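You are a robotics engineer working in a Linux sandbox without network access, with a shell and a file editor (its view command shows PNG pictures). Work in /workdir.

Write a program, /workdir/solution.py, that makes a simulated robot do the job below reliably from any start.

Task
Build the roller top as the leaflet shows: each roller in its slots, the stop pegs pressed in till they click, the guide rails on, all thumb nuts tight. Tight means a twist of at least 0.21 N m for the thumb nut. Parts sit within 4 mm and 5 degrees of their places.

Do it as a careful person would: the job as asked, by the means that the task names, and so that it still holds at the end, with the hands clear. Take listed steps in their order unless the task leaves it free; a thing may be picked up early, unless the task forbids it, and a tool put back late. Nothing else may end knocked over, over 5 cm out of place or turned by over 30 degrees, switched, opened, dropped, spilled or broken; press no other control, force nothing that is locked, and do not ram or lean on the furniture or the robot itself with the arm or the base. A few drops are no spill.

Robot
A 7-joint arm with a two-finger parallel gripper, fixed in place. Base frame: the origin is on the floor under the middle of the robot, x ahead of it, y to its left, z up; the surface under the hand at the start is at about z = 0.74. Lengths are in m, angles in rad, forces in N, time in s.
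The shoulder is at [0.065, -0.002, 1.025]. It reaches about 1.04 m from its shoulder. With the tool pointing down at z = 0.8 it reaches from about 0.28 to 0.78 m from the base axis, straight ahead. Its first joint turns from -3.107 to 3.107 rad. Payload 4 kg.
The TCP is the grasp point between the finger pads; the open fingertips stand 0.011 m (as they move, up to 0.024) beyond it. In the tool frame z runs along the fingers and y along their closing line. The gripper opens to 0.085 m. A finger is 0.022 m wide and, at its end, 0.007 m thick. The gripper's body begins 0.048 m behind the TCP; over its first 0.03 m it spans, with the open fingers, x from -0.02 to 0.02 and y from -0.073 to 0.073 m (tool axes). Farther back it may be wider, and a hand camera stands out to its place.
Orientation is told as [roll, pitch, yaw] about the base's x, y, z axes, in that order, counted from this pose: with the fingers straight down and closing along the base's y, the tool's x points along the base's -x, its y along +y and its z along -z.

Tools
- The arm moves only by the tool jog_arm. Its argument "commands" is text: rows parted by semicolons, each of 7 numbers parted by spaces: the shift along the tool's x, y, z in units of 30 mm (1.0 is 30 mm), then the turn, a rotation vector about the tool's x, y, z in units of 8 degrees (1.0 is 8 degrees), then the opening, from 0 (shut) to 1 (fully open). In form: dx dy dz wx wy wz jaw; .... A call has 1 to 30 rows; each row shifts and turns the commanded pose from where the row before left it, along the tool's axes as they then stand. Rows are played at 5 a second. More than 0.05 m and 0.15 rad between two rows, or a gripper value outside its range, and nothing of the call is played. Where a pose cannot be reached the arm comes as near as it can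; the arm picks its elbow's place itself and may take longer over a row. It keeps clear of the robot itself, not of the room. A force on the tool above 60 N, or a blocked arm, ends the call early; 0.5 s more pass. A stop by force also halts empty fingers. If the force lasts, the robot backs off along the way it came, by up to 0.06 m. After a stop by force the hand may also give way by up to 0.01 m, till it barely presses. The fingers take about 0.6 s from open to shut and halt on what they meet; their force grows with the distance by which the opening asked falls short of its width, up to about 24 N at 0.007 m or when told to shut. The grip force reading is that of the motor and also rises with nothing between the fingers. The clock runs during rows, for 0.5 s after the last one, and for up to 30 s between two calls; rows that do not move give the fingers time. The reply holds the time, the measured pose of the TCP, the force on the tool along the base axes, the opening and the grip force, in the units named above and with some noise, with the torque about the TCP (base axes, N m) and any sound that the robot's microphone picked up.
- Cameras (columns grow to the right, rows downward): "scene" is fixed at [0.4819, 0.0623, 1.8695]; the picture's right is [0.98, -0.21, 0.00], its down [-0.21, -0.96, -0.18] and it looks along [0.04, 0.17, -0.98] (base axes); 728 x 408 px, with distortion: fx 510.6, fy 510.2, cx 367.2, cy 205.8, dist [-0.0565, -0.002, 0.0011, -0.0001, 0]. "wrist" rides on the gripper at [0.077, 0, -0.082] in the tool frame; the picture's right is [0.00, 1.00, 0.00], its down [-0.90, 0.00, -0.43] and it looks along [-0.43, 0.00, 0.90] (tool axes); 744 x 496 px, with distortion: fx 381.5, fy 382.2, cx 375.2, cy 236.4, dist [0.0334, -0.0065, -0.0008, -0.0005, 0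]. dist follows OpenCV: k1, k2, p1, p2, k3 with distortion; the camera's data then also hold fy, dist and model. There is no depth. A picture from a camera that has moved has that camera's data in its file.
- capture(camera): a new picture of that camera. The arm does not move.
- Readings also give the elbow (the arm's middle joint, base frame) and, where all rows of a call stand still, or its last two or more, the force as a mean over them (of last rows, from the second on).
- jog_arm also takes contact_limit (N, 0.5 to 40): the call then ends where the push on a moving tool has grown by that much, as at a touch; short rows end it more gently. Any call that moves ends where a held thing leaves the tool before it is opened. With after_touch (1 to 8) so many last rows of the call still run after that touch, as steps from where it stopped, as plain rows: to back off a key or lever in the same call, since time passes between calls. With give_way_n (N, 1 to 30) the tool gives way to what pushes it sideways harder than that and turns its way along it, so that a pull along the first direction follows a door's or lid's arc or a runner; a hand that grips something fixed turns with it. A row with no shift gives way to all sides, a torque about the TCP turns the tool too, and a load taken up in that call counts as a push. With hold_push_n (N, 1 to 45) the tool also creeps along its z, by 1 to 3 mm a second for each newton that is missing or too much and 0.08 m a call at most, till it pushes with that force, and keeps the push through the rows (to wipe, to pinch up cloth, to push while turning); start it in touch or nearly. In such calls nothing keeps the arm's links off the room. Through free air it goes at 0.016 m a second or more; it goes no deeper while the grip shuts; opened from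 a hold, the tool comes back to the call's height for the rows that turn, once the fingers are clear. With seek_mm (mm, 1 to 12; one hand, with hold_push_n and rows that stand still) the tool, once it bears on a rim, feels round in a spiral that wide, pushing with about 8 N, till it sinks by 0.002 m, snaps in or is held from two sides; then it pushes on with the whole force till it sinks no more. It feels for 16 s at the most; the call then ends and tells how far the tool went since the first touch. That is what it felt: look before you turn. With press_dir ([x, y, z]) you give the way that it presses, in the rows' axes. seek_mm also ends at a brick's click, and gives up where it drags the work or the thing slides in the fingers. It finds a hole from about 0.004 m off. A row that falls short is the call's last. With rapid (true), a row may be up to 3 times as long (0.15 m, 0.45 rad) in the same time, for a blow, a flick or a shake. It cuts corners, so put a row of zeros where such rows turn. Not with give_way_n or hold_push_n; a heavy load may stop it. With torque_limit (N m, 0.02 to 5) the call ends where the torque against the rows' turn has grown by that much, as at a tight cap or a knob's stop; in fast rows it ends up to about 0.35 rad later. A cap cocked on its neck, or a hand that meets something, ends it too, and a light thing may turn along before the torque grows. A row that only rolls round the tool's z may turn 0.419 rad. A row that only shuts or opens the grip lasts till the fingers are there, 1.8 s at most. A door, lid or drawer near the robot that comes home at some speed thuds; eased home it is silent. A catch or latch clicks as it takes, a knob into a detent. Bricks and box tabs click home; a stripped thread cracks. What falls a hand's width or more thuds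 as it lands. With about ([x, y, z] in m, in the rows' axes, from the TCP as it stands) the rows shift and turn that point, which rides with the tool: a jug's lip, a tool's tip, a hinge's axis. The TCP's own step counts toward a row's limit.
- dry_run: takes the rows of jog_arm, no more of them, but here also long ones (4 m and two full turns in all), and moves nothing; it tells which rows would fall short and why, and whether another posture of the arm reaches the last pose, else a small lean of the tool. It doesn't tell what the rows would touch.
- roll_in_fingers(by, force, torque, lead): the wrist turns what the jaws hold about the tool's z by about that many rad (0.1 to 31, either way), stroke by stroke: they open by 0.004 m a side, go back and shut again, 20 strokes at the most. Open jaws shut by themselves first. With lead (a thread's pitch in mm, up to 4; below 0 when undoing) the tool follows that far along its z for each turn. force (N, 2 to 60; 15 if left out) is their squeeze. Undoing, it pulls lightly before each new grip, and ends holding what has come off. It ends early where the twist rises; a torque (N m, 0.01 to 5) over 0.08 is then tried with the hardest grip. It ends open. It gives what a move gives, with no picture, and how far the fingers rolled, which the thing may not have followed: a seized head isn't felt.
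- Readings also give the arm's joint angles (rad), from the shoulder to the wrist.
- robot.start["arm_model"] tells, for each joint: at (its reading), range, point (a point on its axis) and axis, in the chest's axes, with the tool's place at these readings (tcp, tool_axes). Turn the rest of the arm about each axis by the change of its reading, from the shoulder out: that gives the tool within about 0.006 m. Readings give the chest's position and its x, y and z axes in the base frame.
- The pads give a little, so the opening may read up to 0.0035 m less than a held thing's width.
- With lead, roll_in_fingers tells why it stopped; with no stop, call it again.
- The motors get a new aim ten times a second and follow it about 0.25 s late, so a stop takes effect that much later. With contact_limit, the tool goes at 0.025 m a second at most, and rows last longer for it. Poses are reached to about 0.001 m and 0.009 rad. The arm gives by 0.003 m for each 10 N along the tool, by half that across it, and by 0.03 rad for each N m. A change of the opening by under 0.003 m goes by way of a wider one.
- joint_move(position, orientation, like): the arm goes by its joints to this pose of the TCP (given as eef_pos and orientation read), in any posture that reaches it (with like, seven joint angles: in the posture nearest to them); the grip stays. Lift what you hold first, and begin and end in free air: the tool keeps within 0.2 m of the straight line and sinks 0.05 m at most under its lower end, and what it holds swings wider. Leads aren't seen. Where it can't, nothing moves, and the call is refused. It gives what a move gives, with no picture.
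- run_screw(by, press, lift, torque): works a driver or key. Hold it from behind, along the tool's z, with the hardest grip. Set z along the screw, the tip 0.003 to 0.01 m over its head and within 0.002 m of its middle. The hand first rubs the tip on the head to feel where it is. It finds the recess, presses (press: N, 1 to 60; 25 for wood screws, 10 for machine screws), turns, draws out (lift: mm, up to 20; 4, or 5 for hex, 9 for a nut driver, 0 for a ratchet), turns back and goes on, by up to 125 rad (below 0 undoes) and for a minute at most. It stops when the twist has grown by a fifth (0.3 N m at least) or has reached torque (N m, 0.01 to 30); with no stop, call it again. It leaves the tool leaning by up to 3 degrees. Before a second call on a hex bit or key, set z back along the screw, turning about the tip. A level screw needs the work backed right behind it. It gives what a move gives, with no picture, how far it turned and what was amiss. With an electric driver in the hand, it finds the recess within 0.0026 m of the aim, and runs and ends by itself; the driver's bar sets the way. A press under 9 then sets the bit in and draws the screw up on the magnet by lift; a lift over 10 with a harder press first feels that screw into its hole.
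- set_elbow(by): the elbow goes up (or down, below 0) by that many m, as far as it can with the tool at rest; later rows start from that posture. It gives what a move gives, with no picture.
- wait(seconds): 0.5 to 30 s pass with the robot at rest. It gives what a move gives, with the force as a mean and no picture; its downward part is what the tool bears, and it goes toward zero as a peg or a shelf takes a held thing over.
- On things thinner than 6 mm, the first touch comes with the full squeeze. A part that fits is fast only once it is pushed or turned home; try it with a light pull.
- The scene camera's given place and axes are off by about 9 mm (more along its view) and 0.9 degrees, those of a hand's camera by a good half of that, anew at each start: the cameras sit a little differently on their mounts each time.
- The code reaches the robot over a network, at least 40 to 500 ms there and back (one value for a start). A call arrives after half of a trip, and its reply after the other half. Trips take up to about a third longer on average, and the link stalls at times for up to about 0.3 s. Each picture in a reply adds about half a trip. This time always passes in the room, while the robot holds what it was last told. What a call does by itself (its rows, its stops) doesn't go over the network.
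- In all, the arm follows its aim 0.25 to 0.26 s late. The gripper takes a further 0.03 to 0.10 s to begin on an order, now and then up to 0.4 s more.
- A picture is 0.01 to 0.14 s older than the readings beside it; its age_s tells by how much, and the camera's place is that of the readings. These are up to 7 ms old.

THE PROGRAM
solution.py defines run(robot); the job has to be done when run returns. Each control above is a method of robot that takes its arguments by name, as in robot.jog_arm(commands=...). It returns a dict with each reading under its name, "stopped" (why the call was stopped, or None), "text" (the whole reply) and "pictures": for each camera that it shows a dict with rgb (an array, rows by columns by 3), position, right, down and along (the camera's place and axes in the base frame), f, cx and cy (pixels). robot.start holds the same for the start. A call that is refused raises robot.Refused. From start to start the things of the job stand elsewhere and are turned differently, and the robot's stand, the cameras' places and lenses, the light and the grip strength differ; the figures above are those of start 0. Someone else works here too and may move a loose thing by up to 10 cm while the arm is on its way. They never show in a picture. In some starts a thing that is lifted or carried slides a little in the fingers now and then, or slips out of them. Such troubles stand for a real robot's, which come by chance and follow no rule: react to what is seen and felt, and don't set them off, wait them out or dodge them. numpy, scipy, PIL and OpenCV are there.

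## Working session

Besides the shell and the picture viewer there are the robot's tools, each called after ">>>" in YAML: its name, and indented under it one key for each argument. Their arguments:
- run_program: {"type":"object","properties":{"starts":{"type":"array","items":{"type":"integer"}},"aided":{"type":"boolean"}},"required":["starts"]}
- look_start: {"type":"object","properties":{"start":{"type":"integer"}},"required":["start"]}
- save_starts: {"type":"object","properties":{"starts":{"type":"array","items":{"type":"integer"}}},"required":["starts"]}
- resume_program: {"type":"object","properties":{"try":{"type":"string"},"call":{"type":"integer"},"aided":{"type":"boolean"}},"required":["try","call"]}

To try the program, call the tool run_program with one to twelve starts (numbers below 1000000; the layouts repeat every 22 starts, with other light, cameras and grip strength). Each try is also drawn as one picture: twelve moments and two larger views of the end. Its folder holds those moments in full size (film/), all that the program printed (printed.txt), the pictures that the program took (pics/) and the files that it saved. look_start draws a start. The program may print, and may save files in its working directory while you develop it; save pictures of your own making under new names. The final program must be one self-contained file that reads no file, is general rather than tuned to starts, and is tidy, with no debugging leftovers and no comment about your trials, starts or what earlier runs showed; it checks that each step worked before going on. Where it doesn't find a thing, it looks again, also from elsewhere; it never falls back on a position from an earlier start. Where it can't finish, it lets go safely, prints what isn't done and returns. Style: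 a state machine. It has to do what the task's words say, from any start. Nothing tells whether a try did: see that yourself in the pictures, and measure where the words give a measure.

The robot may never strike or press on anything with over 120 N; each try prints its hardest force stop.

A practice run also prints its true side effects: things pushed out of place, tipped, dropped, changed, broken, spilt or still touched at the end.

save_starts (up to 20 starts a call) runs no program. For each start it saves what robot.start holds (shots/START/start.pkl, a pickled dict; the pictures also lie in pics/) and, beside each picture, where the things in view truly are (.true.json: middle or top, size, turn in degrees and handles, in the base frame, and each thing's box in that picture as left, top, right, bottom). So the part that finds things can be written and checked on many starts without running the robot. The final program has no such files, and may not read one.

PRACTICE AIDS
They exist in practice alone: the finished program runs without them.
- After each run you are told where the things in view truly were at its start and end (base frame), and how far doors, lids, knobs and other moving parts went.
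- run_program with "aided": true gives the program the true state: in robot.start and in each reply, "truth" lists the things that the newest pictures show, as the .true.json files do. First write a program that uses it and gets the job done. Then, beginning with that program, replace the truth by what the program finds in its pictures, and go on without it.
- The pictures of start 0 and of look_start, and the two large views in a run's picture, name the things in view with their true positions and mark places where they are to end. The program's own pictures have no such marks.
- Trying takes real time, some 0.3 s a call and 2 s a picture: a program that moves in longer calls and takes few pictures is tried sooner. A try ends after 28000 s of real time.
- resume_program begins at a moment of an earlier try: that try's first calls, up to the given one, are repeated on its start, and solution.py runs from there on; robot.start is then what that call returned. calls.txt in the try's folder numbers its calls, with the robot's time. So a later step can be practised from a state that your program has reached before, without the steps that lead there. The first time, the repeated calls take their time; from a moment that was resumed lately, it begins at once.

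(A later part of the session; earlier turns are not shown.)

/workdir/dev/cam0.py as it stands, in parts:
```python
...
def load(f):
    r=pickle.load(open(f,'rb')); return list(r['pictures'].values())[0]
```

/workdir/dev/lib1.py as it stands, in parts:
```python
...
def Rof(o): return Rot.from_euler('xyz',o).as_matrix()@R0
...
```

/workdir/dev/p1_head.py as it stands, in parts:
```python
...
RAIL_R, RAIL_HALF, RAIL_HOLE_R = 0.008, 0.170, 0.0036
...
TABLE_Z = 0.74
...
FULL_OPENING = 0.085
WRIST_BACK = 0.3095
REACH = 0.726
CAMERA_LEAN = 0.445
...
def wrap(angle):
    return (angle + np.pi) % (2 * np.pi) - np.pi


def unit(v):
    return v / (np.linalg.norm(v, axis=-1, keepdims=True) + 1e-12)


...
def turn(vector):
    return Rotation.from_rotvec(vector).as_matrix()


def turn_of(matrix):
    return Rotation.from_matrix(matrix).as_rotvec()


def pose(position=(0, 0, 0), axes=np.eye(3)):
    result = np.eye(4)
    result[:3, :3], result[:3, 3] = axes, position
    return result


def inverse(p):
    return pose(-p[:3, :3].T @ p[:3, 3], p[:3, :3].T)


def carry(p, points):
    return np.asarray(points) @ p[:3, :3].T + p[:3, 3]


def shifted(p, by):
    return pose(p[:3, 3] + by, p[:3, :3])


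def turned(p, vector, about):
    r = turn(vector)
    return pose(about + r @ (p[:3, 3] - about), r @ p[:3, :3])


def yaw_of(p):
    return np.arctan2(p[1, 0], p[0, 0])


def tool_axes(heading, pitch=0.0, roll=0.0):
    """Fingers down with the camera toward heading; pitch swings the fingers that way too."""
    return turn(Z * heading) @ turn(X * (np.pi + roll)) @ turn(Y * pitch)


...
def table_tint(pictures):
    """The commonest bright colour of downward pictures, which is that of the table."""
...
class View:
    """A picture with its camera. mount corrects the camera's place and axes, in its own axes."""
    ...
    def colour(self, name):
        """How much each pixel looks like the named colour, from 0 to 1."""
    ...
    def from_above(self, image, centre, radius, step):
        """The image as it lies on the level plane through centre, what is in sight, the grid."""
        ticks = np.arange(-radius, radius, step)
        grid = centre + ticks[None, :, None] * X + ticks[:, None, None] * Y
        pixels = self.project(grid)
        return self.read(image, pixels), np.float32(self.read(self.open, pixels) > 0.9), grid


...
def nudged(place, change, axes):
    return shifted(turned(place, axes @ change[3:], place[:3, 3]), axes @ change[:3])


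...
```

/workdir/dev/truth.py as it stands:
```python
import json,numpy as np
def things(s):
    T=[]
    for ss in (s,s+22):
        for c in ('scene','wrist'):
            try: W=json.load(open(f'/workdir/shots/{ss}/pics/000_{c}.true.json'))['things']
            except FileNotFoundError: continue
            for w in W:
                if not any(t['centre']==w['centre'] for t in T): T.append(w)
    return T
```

View /workdir/dev/v/all_a.png

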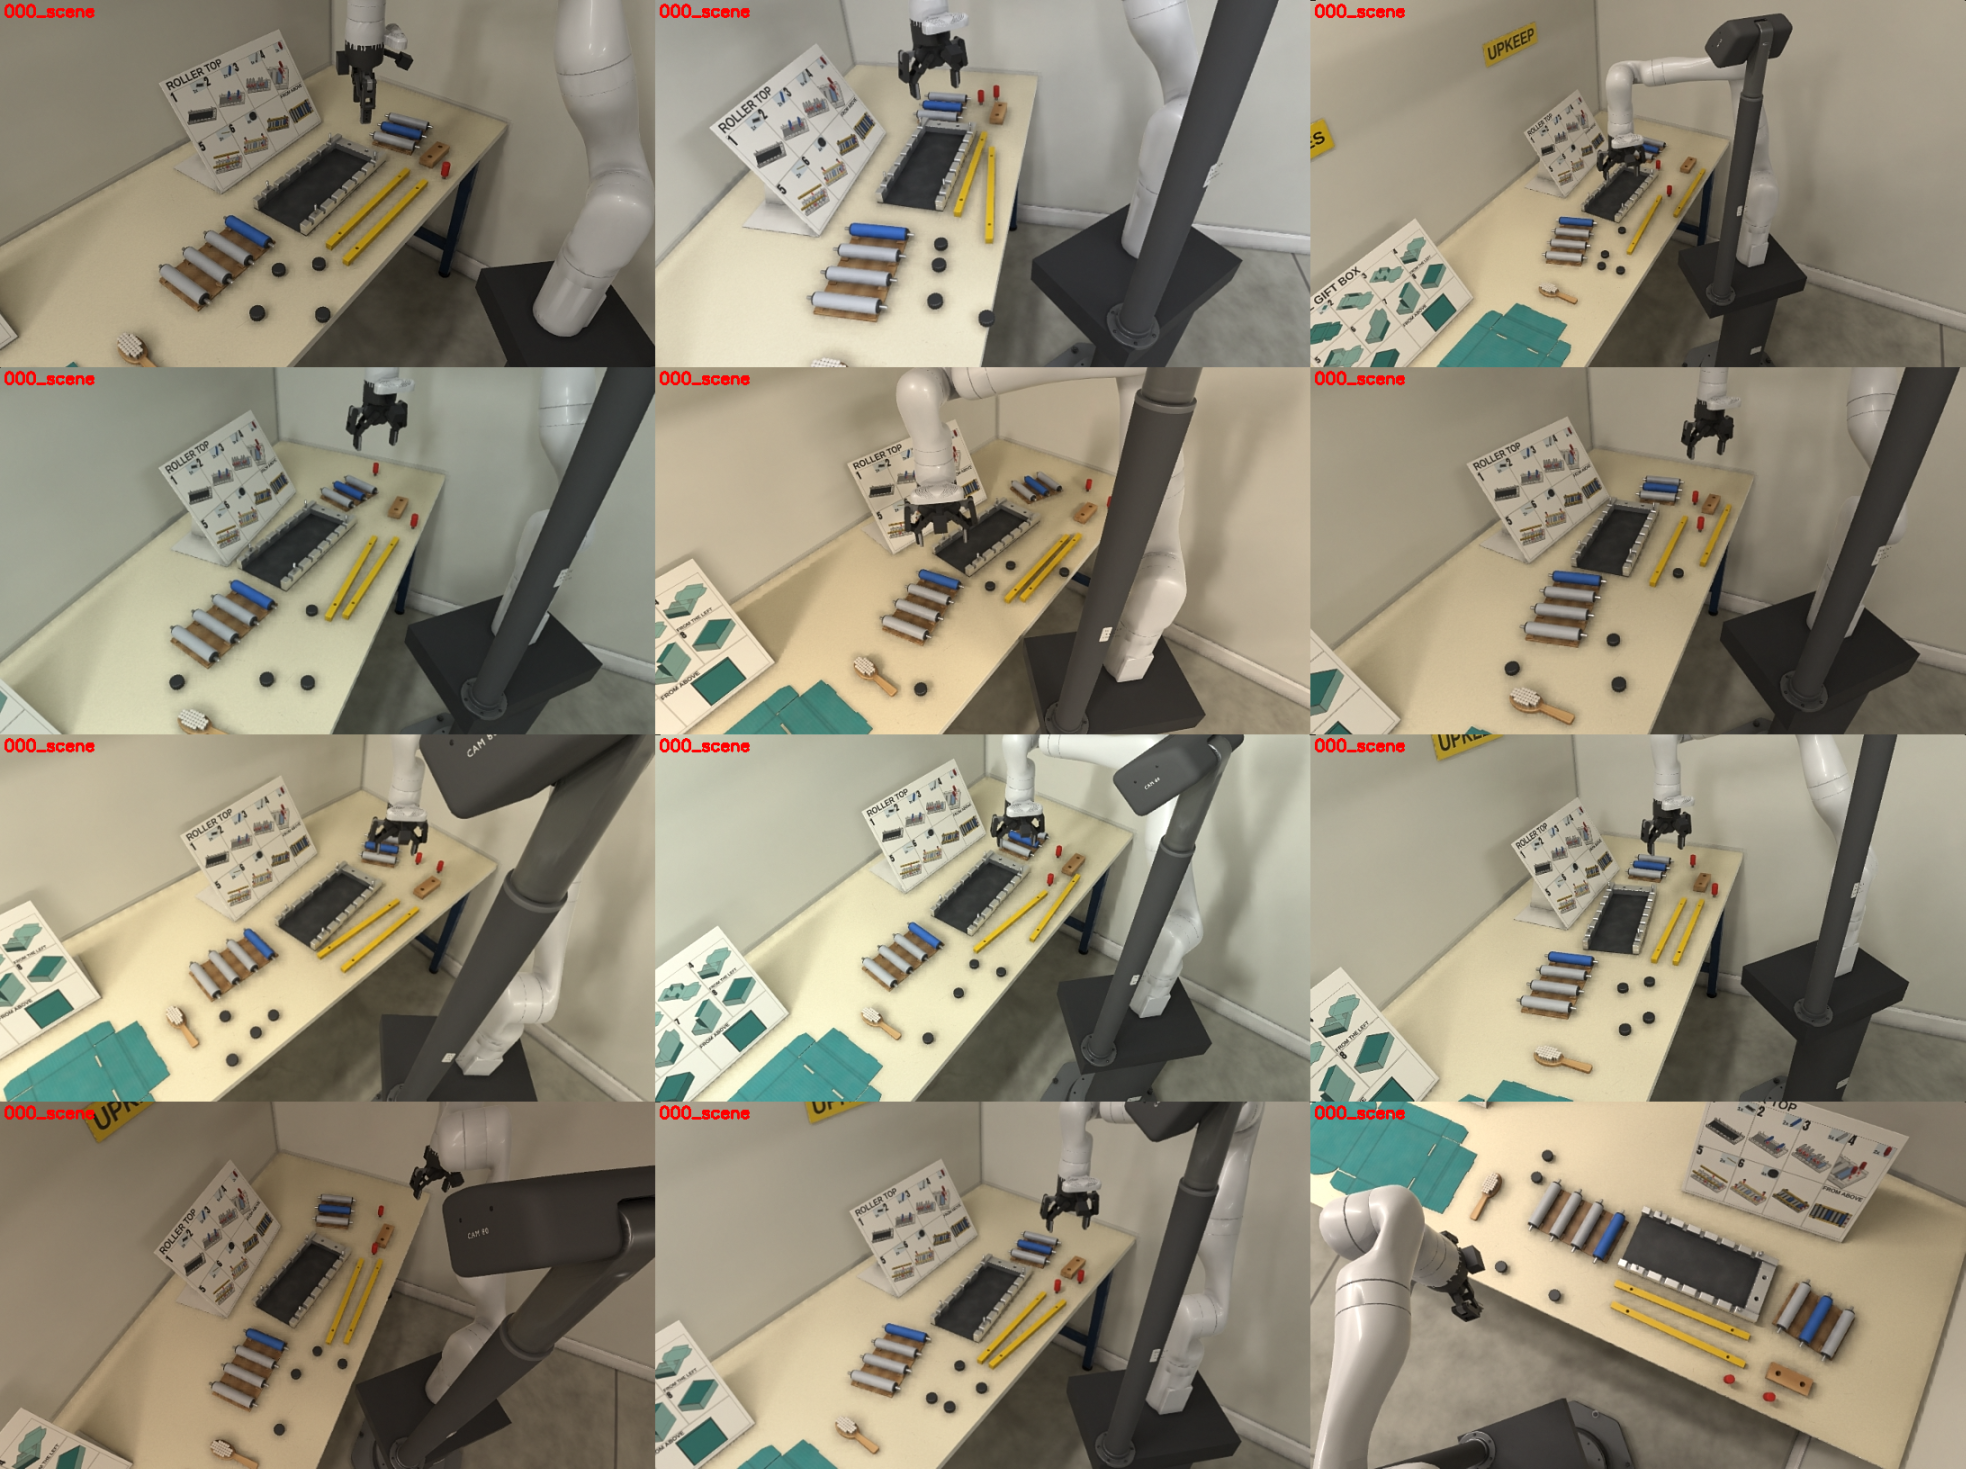

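```bash
cd /workdir && python3 - <<'E'
import pickle,numpy as np,sys
sys.path.insert(0,'dev')
from p1_head import *
from lib1 import Rof
np.set_printoptions(precision=4,suppress=True,linewidth=200)
for s in list(range(22))+[22,29]:
    r=pickle.load(open(f'shots/{s}/start.pkl','rb'))
    p=r['pictures']['wrist']; T=pose(r['eef_pos'],Rof(r['orientation']))
    g=pose(p['position'],np.array([p['right'],p['down'],p['along']]).T); n=inverse(T)@g
    az=np.arctan2(T[1,3],T[0,3]-.06)
    print(s,r['eef_pos'],r['orientation'],round(az,2),r['joint angles'],r['chest position'],n[:3,3],n[:3,2],p['rgb'].shape,p['f'])
print(r['arm_model'])
print({k:v for k,v in p.items() if k!='rgb'})
E
grep -n "q7" runs/009_start0/printed.txt | head -8 | cut -c1-200
```

```text
0 [0.1892, 0.419, 1.0043] [0.0, 0.0, 0.0] 1.27 [1.267, 0.347, 0.0, 1.571, 0.0, 1.223, 1.873] [0.0, -0.0, 1.0247] [ 0.0766  0.001  -0.0822] [-0.4303 -0.0006  0.9027] (496, 744, 3) 381.5
1 [0.3852, -0.3779, 0.9981] [0.0, 0.0, 0.0] -0.86 [-0.668, 0.492, 0.314, 1.379, -0.152, 1.293, -2.152] [-0.0, 0.0002, 1.0247] [ 0.0765  0.     -0.0822] [-0.4304 -0.0008  0.9026] (496, 744, 3) 381.5
2 [0.4778, 0.2357, 0.9985] [0.0, 0.0, 0.0] 0.51 [0.188, 0.497, -0.517, 1.426, 0.248, 1.283, 2.419] [-0.0001, 0.0, 1.0245] [ 0.0772  0.0001 -0.0822] [-0.4319 -0.001   0.9019] (496, 744, 3) 381.5
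3 [0.2304, 0.395, 1.0528] [0.0, 0.0, 0.0] 1.16 [1.155, 0.297, -0.007, 1.482, 0.002, 1.363, 1.979] [-0.0, 0.0001, 1.0249] [ 0.0773  0.0007 -0.0826] [-0.4305 -0.0005  0.9026] (496, 744, 3) 381.5
4 [0.4699, 0.1789, 1.0523] [0.0, 0.0, 0.0] 0.41 [-0.079, 0.433, -0.754, 1.408, 0.295, 1.415, 2.466] [-0.0002, -0.0, 1.0249] [ 0.0764  0.     -0.082 ] [-0.43   -0.0009  0.9029] (496, 744, 3) 381.5
5 [0.2473, 0.3877, 1.0175] [0.0, 0.0, 0.0] 1.12 [1.11, 0.319, -0.01, 1.567, 0.003, 1.255, 2.021] [0.0001, 0.0001, 1.0249] [ 0.0777  0.0002 -0.0822] [-0.4303 -0.0009  0.9027] (496, 744, 3) 381.5
6 [0.5389, 0.0708, 0.9848] [0.0, 0.0, 0.0] 0.15 [-0.394, 0.644, -0.953, 1.431, 0.527, 1.335, 2.559] [0.0001, 0.0002, 1.0247] [ 0.0769  0.0006 -0.0824] [-0.4306 -0.0008  0.9025] (496, 744, 3) 381.5
7 [0.5408, 0.0544, 1.0044] [0.0, 0.0, 0.0] 0.11 [-0.421, 0.62, -0.942, 1.389, 0.499, 1.381, 2.618] [0.0002, 0.0, 1.0249] [ 0.0776  0.0004 -0.0821] [-0.4298 -0.0001  0.9029] (496, 744, 3) 381.5
8 [0.5074, 0.191, 1.0019] [0.0, 0.0, 0.0] 0.4 [0.0, 0.545, -0.674, 1.391, 0.34, 1.321, 2.457] [0.0001, -0.0001, 1.0248] [ 0.0772 -0.0009 -0.0819] [-0.4308  0.      0.9024] (496, 744, 3) 381.5
9 [0.4579, 0.2932, 1.0199] [0.0, 0.0, 0.0] 0.64 [0.483, 0.478, -0.243, 1.332, 0.113, 1.344, 2.416] [-0.0001, 0.0, 1.0248] [ 0.077   0.0006 -0.0821] [-0.4298  0.0007  0.9029] (496, 744, 3) 381.5
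10 [0.4555, 0.2967, 0.9858] [0.002, 0.0, -0.002] 0.64 [0.466, 0.506, -0.281, 1.407, 0.141, 1.248, 2.382] [0.0001, 0.0001, 1.0249] [ 0.0774 -0.0001 -0.082 ] [-0.4324 -0.0013  0.9018] (496, 744, 3) 381.5
11 [0.5144, -0.1549, 1.0362] [0.0, 0.0, 0.0] -0.33 [0.117, 0.473, 0.726, 1.372, -0.311, 1.412, -2.539] [0.0001, 0.0002, 1.0249] [ 0.0763  0.0008 -0.0822] [-0.4314 -0.0015  0.9022] (496, 744, 3) 381.5
12 [0.4063, 0.1816, 1.0458] [0.0, 0.0, 0.0] 0.48 [-0.007, 0.265, -0.63, 1.606, 0.161, 1.321, 2.496] [0.0, -0.0, 1.0249] [ 0.0767  0.0007 -0.0823] [-0.4313 -0.0006  0.9022] (496, 744, 3) 381.5
13 [0.1181, 0.4444, 1.0486] [0.0, 0.0, 0.0] 1.44 [1.389, 0.342, -0.07, 1.433, 0.024, 1.368, 1.682] [-0.0001, -0.0, 1.0248] [ 0.0771  0.0004 -0.0817] [-0.4298 -0.0003  0.9029] (496, 744, 3) 381.5
14 [0.5382, 0.0756, 0.9951] [0.0, 0.0, 0.0] 0.16 [-0.384, 0.635, -0.956, 1.408, 0.518, 1.361, 2.557] [0.0, -0.0002, 1.0248] [ 0.0769  0.001  -0.082 ] [-0.4308  0.0001  0.9025] (496, 744, 3) 381.5
15 [0.4135, 0.1697, 1.084] [0.0, 0.0, 0.0] 0.45 [-0.15, 0.278, -0.794, 1.499, 0.197, 1.449, 2.494] [-0.0, 0.0001, 1.0246] [ 0.0771 -0.0007 -0.0822] [-0.429   0.      0.9033] (496, 744, 3) 381.5
16 [0.4598, -0.1162, 1.0365] [0.0, 0.0, 0.0] -0.28 [0.365, 0.344, 0.906, 1.592, -0.276, 1.342, -2.566] [-0.0001, -0.0, 1.0249] [ 0.0767  0.0007 -0.0823] [-0.4288  0.      0.9034] (496, 744, 3) 381.5
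17 [0.4575, 0.0457, 1.0473] [0.0, -0.001, 0.0] 0.11 [-0.646, 0.424, -1.11, 1.567, 0.384, 1.391, 2.642] [-0.0001, 0.0001, 1.0247] [ 0.0761  0.     -0.0822] [-0.4292  0.0001  0.9032] (496, 744, 3) 381.5
18 [0.467, 0.0993, 1.0476] [0.0, 0.0, 0.0] 0.24 [-0.468, 0.468, -1.087, 1.508, 0.415, 1.417, 2.503] [-0.0001, -0.0002, 1.0246] [ 0.0775 -0.0006 -0.0821] [-0.4317 -0.0009  0.902 ] (496, 744, 3) 381.5
19 [0.108, 0.4279, 1.0213] [0.0, 0.0, 0.0] 1.46 [1.461, 0.316, 0.005, 1.559, -0.002, 1.267, 1.688] [0.0001, 0.0, 1.0248] [ 0.0773 -0.0009 -0.0822] [-0.4281 -0.0002  0.9037] (496, 744, 3) 381.5
20 [0.1421, 0.4534, 1.0544] [0.0, 0.0, 0.0] 1.39 [1.401, 0.367, 0.017, 1.375, -0.007, 1.4, 1.759] [-0.0001, 0.0001, 1.0249] [ 0.0766  0.     -0.0798] [-0.431  -0.0001  0.9024] (496, 744, 3) 381.5
21 [0.4524, -0.0812, 1.0652] [0.0, 0.0, 0.0] -0.2 [0.094, 0.223, 0.387, 1.553, -0.086, 1.381, -2.843] [-0.0, 0.0001, 1.0248] [ 0.0764  0.0002 -0.0821] [-0.4307  0.0014  0.9025] (496, 744, 3) 381.5
22 [0.4298, 0.1382, 1.0095] [0.0, -0.002, 0.0] 0.36 [-0.3, 0.37, -0.899, 1.677, 0.304, 1.241, 2.477] [-0.0002, 0.0, 1.025] [ 0.0768  0.0006 -0.0821] [-0.4288  0.0005  0.9034] (496, 744, 3) 381.5
29 [0.4459, 0.1119, 1.0569] [0.0, 0.0, 0.0] 0.28 [-0.48, 0.426, -1.127, 1.538, 0.387, 1.424, 2.473] [0.0001, -0.0001, 1.0249] [ 0.0765 -0.0004 -0.0821] [-0.4302  0.0003  0.9027] (496, 744, 3) 381.5
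{'at': [-0.48014, 0.42656, -1.12678, 1.53676, 0.38746, 1.42367, 2.47243], 'range': [[-3.05433, 3.05433], [-2.19911, 2.19911], [-3.05433, 3.05433], [0.03491, 2.53073], [-3.05433, 3.05433], [-2.04204, 2.04204], [-3.05433, 3.05433]], 'point': [[0.06, 0.0, -0.1284], [0.0575, -0.0048, 0.0], [0.1318, -0.0506, 0.1915], [0.2056, -0.086, 0.3854], [0.3639, 0.0467, 0.3572], [0.446, 0.1119, 0.3417], [0.4459, 0.112, 0.1743]], 'axis': [[0.0, 0.0, 1.0], [0.4619, 0.8869, 0.0], [-0.367, 0.1911, -0.9104], [-0.5308, 0.7607, 0.3737], [-0.7759, -0.6135, 0.1467], [-0.6203, 0.7844, -0.0001], [-0.0001, 0.0001, 1.0]], 'slides': [False, False, False, False, False, False, False], 'tcp': [0.4459, 0.112, 0.0322], 'tool_axes': [[-1.0, 0.0001, -0.0001], [0.0001, 1.0, -0.0001], [0.0001, -0.0001, -1.0]]}
{'position': array([0.3694, 0.1115, 1.139 ]), 'right': array([-0.001 ,  1.    , -0.0001]), 'down': array([0.9027, 0.001 , 0.4302]), 'along': array([ 0.4302,  0.0003, -0.9027]), 'f': 381.5, 'cx': 375.2, 'cy': 236.4, 'fy': 382.2, 'dist': array([ 0.0334, -0.0065, -0.0008, -0.0005,  0.    ]), 'model': 'radial', 'age_s': 0.025}
2:go 1.9 p [0.2996, 0.3993, 0.9499] e [-0.4 -0.7 -0.1] [-2.  1. -0.] F [0.4, 0.0, 0.2] T [-0.02, 0.01, 0.02] o 0.0851 0.1 q7 1.848  {'mean force': [0.56, -0.07, -0.42]}
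3:go 5.6 p [0.3005, 0.3995, 0.899] e [ 0.5 -0.5 -1. ] [-2.  1. -0.] F [0.3, 0.3, -0.1] T [-0.01, 0.01, -0.02] o 0.0851 0.0 q7 0.445  {'mean force': [0.12, 0.22, 0.23]}
4:go 8.2 p [0.2711, 0.3936, 0.8286] e [-0.2 -0.5  0.2] [-2.  1. -0.] F [0.2, -0.2, 0.8] T [-0.01, -0.01, -0.01] o 0.047 0.0 q7 0.941  {'mean force': [-0.17, 0.11, 0.25]}
5:go 10.4 p [0.2722, 0.3936, 0.7875] e [ 0.9 -0.5 -0.9] [-3.  1. -0.] F [-0.3, -0.3, 0.7] T [0.0, -0.01, -0.01] o 0.047 0.3 q7 0.925  {'mean force': [0.23, 0.13, -0.28]}
7:go 13.8 p [0.2715, 0.3943, 0.7683] e [ 0.8 -0.1 -0.7] [-3.  1. -0.] F [-0.2, 0.2, 0.4] T [-0.02, -0.02, -0.02] o 0.047 0.1 q7 0.97  {'mean force': [0.16, 0.27, 0.1]}
8:grip 15.3 p [0.2715, 0.3944, 0.7684] e [ 0.8 -0.  -0.6] [-3.  1. -0.] F [-0.5, -0.5, 0.0] T [0.03, -0.02, 0.01] o 0.0275 24.4 q7 0.97  {'mean force': [-0.07, -0.19, 0.38]}
9:go 17.4 p [0.2713, 0.3938, 0.8888] e [-0.  -0.3  0.4] [-2.  1. -0.] F [0.4, 0.0, -0.8] T [-0.03, 0.0, -0.01] o 0.0275 23.7 q7 0.771  {'mean force': [-0.15, -0.35, 0.5]}
10:go 21.5 p [0.7259, 0.2318, 0.8887] e [-0.8 -0.7 -0.7] [-3. -3. -1.] F [-0.4, 0.4, 1.1] T [0.0, 0.01, -0.05] o 0.0275 24.0 q7 0.529  {'mean force': [0.3, -0.13, -0.31]}
```

```bash
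cd /workdir && cat > dev/p3_arm.py <<'E'


# --------------------------------------------------------------------------------------- arm

ROW_SHIFT, ROW_TURN, ROWS_PER_CALL = 0.03, np.radians(8), 30
FLIP = turn(X * np.pi)
UPRIGHT = np.diag([-1.0, 1.0, -1.0])
CAMERA_IN_TOOL = pose((0.077, 0, -0.082), turn(Y * -CAMERA_LEAN) @ turn(Z * np.pi / 2))


class Trouble(Exception):
    """A step did not go as it should."""


def azimuth_of(point):
    return np.arctan2(point[1] - SHOULDER[1], point[0] - SHOULDER[0])


def radius_of(point):
    return np.linalg.norm(point[:2] - SHOULDER[:2])


def around(azimuth, radius, height):
    return SHOULDER * (1, 1, 0) + (radius * np.cos(azimuth), radius * np.sin(azimuth), height)


def stretch(tool):
    """How far the wrist is from the shoulder."""
    return np.linalg.norm(tool[:3, 3] - WRIST_BACK * tool[:3, 2] - SHOULDER)


def within_reach(tool):
    """The pose, with the fingers leant outward as far as is needed to reach it."""
    outward = -0.01 * turn(Z * azimuth_of(tool[:3, 3])) @ Y
    for _ in range(100):
        if stretch(tool) <= REACH:
            break
        tool = turned(tool, outward, tool[:3, 3])
    return tool


def polar(tool):
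    """Azimuth, radius, height, the two leans, and the twist, which is 0 with the camera outward."""
    azimuth = azimuth_of(tool[:3, 3])
    axes = turn(Z * -azimuth) @ tool[:3, :3] @ FLIP
    lean = unit(np.cross(Z, axes[:, 2])) * np.arccos(np.clip(axes[2, 2], -1, 1))
    return np.array([azimuth, radius_of(tool[:3, 3]), tool[2, 3], *lean[:2], yaw_of(turn(-lean) @ axes)])


def from_polar(q):
    return pose(around(*q[:3]), turn(Z * q[0]) @ turn((q[3], q[4], 0)) @ turn(Z * q[5]) @ FLIP)


def viewpoint(target, distance, heading, pitch=CAMERA_LEAN):
    """The tool pose at which the camera looks at the target from that far."""
    axes = tool_axes(heading, pitch) @ CAMERA_IN_TOOL[:3, :3]
    return within_reach(pose(target - distance * axes[:, 2], axes) @ inverse(CAMERA_IN_TOOL))


class Arm:
    """Moves the tool. aim is where it has been told to be, tool is where it is."""

    def __init__(self, robot):
        self.robot, self.reply = robot, robot.start
        self.aim, self.jaw = self.tool, self.opening

    @property
    def tool(self):
        axes = Rotation.from_euler("xyz", self.reply["orientation"]).as_matrix() @ UPRIGHT
        return pose(self.reply["eef_pos"], axes)

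    @property
    def opening(self):
        return self.reply["opening"]

    @property
    def stopped(self):
        return self.reply["stopped"]

    @property
    def force(self):
        return np.array(self.reply.get("mean force", self.reply["ft_force"]))

    def play(self, rows, **limits):
        """Plays rows of (pose, opening). Tells whether all of them were played."""
        for first in range(0, len(rows), ROWS_PER_CALL):
            lines = []
            for target, self.jaw in rows[first:first + ROWS_PER_CALL]:
                step, self.aim = inverse(self.aim) @ target, target
                numbers = (*step[:3, 3] / ROW_SHIFT, *turn_of(step[:3, :3]) / ROW_TURN,
                           np.clip(self.jaw / FULL_OPENING, 0, 1))
                lines.append(" ".join(f"{n:.5f}" for n in numbers))
            self.reply = self.robot.jog_arm(commands=";".join(lines), **limits)
            if self.stopped or "hold_push_n" in limits:
                self.aim = self.tool
            if self.stopped:
                return False
        return True

    def rows_along(self, waypoints, jaw, step):
        rows, start = [], self.aim
        for goal in waypoints:
            change = between(start, goal)
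            count = int(max(np.linalg.norm(change[:3]) / step, np.linalg.norm(change[3:]) / 0.14)) + 1
            rows += [(nudged(start, change * (k + 1) / count, np.eye(3)), jaw) for k in range(count)]
            start = goal
        return rows

    def move(self, *waypoints, jaw=None, step=0.035, rest=1):
        """Goes through free air, straight from each pose to the next."""
        rows = self.rows_along(waypoints, self.jaw if jaw is None else jaw, step)
        if not self.play(rows + rows[-1:] * rest):
            raise Trouble(f"the arm was stopped: {self.stopped}")
        miss = between(self.aim, self.tool)
        self.aim = nudged(self.aim, 0.3 * miss, np.eye(3))
        if np.linalg.norm(miss[:3]) > 0.012:
            self.aim = self.tool
            raise Trouble("the arm did not get there")

    def travel(self, goal, height, jaw=None, rest=3):
        """Rises to the height, swings round the base and comes down on the goal."""
        start, end = polar(self.aim), polar(goal)
        joint = self.reply["joint angles"][6]
        start[5] = joint + wrap(start[5] - joint)
        start[2], end[2] = max(start[2], height), max(end[2], height)
        change = np.abs(end - start)
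        count = int(max(np.hypot(change[0] * max(start[1], end[1]), np.hypot(*change[1:3])) / 0.033,
                        (change[0] + np.linalg.norm(change[3:])) / 0.13)) + 2
        route = [within_reach(from_polar(q)) for q in np.linspace(start, end, count)]
        self.move(*route, goal, jaw=jaw, rest=rest)

    def settle(self, goal, tolerance=0.0004):
        """Goes to a pose near by and corrects what the joints fall short by."""
        self.move(goal, step=0.015)
        for _ in range(7):
            miss = between(self.tool, goal)
            if np.linalg.norm(miss[:2]) < tolerance and np.linalg.norm(miss[3:]) < 0.005:
                break
            rows = [(nudged(self.aim, 0.7 * miss, np.eye(3)), self.jaw)] * 2
            if not self.play(rows):
                raise Trouble(f"the arm was stopped: {self.stopped}")

    def feel(self, by, limit, step=0.005):
        """Goes on by that much, or till a touch. Tells whether there was a touch."""
        return not self.play(self.rows_along([shifted(self.aim, by)], self.jaw, step), contact_limit=limit)

    def grip(self, opening, rest=0):
        self.play([(self.aim, opening)] * (1 + rest))


def between(a, b):
    """The shift and the turn that lead from one pose to another, in base axes."""
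    return np.r_[b[:3, 3] - a[:3, 3], turn_of(b[:3, :3] @ a[:3, :3].T)]
E
sed -i 's/^WRIST_BACK = 0.3095/SHOULDER = np.array([0.06, 0.0, 1.025])\nWRIST_BACK = 0.3095/' dev/p1_head.py
cat > dev/x_collect.py <<'E'

import pickle
def work_azimuth(picture):
    view = View(picture, table_tint([picture]))
    yellow, seen, grid = view.from_above(view.colour("yellow"), around(0, 0, TABLE_Z + RAIL_R), 0.8, 0.004)
    points = grid[(yellow * seen > 0.5) & (np.linalg.norm(grid[..., :2] - SHOULDER[:2], axis=-1) < 0.8)]
    return azimuth_of(np.median(points, axis=0)) if len(points) > 40 else None

def run(robot):
    arm = Arm(robot)
    az = work_azimuth(robot.start["pictures"]["scene"])
    print('az', az)
    out = {}
    def cap(name):
        r = robot.capture(camera='wrist'); r['last'] = {k: v for k, v in arm.reply.items() if k not in ('pictures', 'truth')}
        out[name] = r
        return r
    side = 1 if azimuth_of(arm.tool[:3, 3]) > az else -1
    T = []
    for i, d in enumerate((side * 0.66, 0, -side * 0.66)):
        arm.travel(viewpoint(around(az + d, 0.56, TABLE_Z), 0.5, az + d), 1.0)
        T += cap('s%d' % i)['truth']
    f = [t for t in T if 'frame' in t['name']][0]
    F = pose((*f['centre'][:2], TABLE_Z), turn(Z * np.radians(f['yaw'])))
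    a = azimuth_of(F[:3, 3])
    for i, (x, dist, rel, pitch) in enumerate([(0, .26, 0, .6), (.1, .19, -1.2, .2), (-.1, .19, -1.2, .2), (-.1, .19, 0.0, 0.0), (.1, .19, 1.2, .2), (-.1, .19, 1.2, .5), (0, .24, 2.4, .1)]):
        arm.travel(viewpoint(carry(F, (x, 0, 0.02)), dist, a + rel, pitch), 0.87)
        cap('c%d' % i)
    h = yaw_of(F) + np.pi / 2
    if abs(wrap(h - a)) > np.pi / 2: h += np.pi
    arm.travel(within_reach(pose(F[:3, 3] + 0.22 * Z - 0.03 * np.array([np.cos(h), np.sin(h), 0]), tool_axes(h, 1.0))), 0.9)
    cap('l')
    print([round(v['last']['joint angles'][2], 2) for v in out.values()], arm.reply['time_s'])
    pickle.dump(out, open('views.pkl', 'wb'))
E
cat dev/p1_head.py dev/p3_arm.py dev/x_collect.py > solution.py && python3 - <<'E'
import pickle,sys
sys.path.insert(0,'/workdir'); sys.path.insert(0,'/workdir/dev')
from solution import *
from truth import things
np.set_printoptions(precision=4,suppress=True,linewidth=200)
print(CAMERA_IN_TOOL, tool_axes(0,.3)[:,2], tool_axes(0,0,.3)[:,2])
t=pose((.4,.3,.9),tool_axes(1,.3,.2)); print(np.abs(from_polar(polar(t))-t).max(), polar(t), polar(within_reach(pose((.9,.1,.8),tool_axes(1)))))
print(polar(viewpoint(around(.3,.56,.74),.5,.3)))
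for s in range(46):
    r=pickle.load(open(f'/workdir/shots/{s}/start.pkl','rb'))
    f=[t for t in things(s%22) if 'frame' in t['name']][0]
    a=work_azimuth(r['pictures']['scene'])
    print(s,a and round(a,2),round(azimuth_of(np.array(f['centre'])),2),end=' | ')
E
```

```text
[[ 0.     -0.9026 -0.4305  0.077 ]
 [ 1.      0.      0.      0.    ]
 [ 0.     -0.4305  0.9026 -0.082 ]
 [ 0.      0.      0.      1.    ]] [ 0.2955 -0.     -0.9553] [ 0.      0.2955 -0.9553]
9.566236691682661e-13 [ 0.723   0.4534  0.9     0.2691 -0.2374  0.2467] [ 0.1185  0.8459  0.8    -0.     -0.41    0.8815]
[ 0.3     0.5258  1.1328 -0.     -0.445  -0.    ]
0 0.29 0.51 | 1 -0.87 -0.84 | 2 0.37 0.41 | 3 0.46 0.55 | 4 0.73 0.65 | 5 0.26 0.46 | 6 0.29 0.54 | 7 0.51 0.59 | 8 0.62 0.64 | 9 0.56 0.66 | 10 0.65 0.73 | 11 0.35 0.43 | 12 0.91 0.72 | 13 0.61 0.66 | 14 0.53 0.62 | 15 0.56 0.65 | 16 0.33 0.46 | 17 0.31 0.52 | 18 0.53 0.47 | 19 0.98 0.74 | 20 0.7 0.62 | 21 0.58 0.57 | 22 0.33 0.51 | 23 -0.91 -0.84 | 24 0.43 0.41 | 25 0.37 0.55 | 26 0.74 0.65 | 27 0.28 0.46 | 28 0.32 0.54 | 29 0.64 0.59 | 30 0.56 0.64 | 31 0.54 0.66 | 32 0.73 0.73 | 33 0.31 0.43 | 34 0.77 0.72 | 35 0.57 0.66 | 36 0.61 0.62 | 37 0.48 0.65 | 38 0.32 0.46 | 39 0.3 0.52 | 40 0.55 0.47 | 41 0.92 0.74 | 42 0.57 0.62 | 43 0.57 0.57 | 44 0.31 0.51 | 45 -0.85 -0.84 | 
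```

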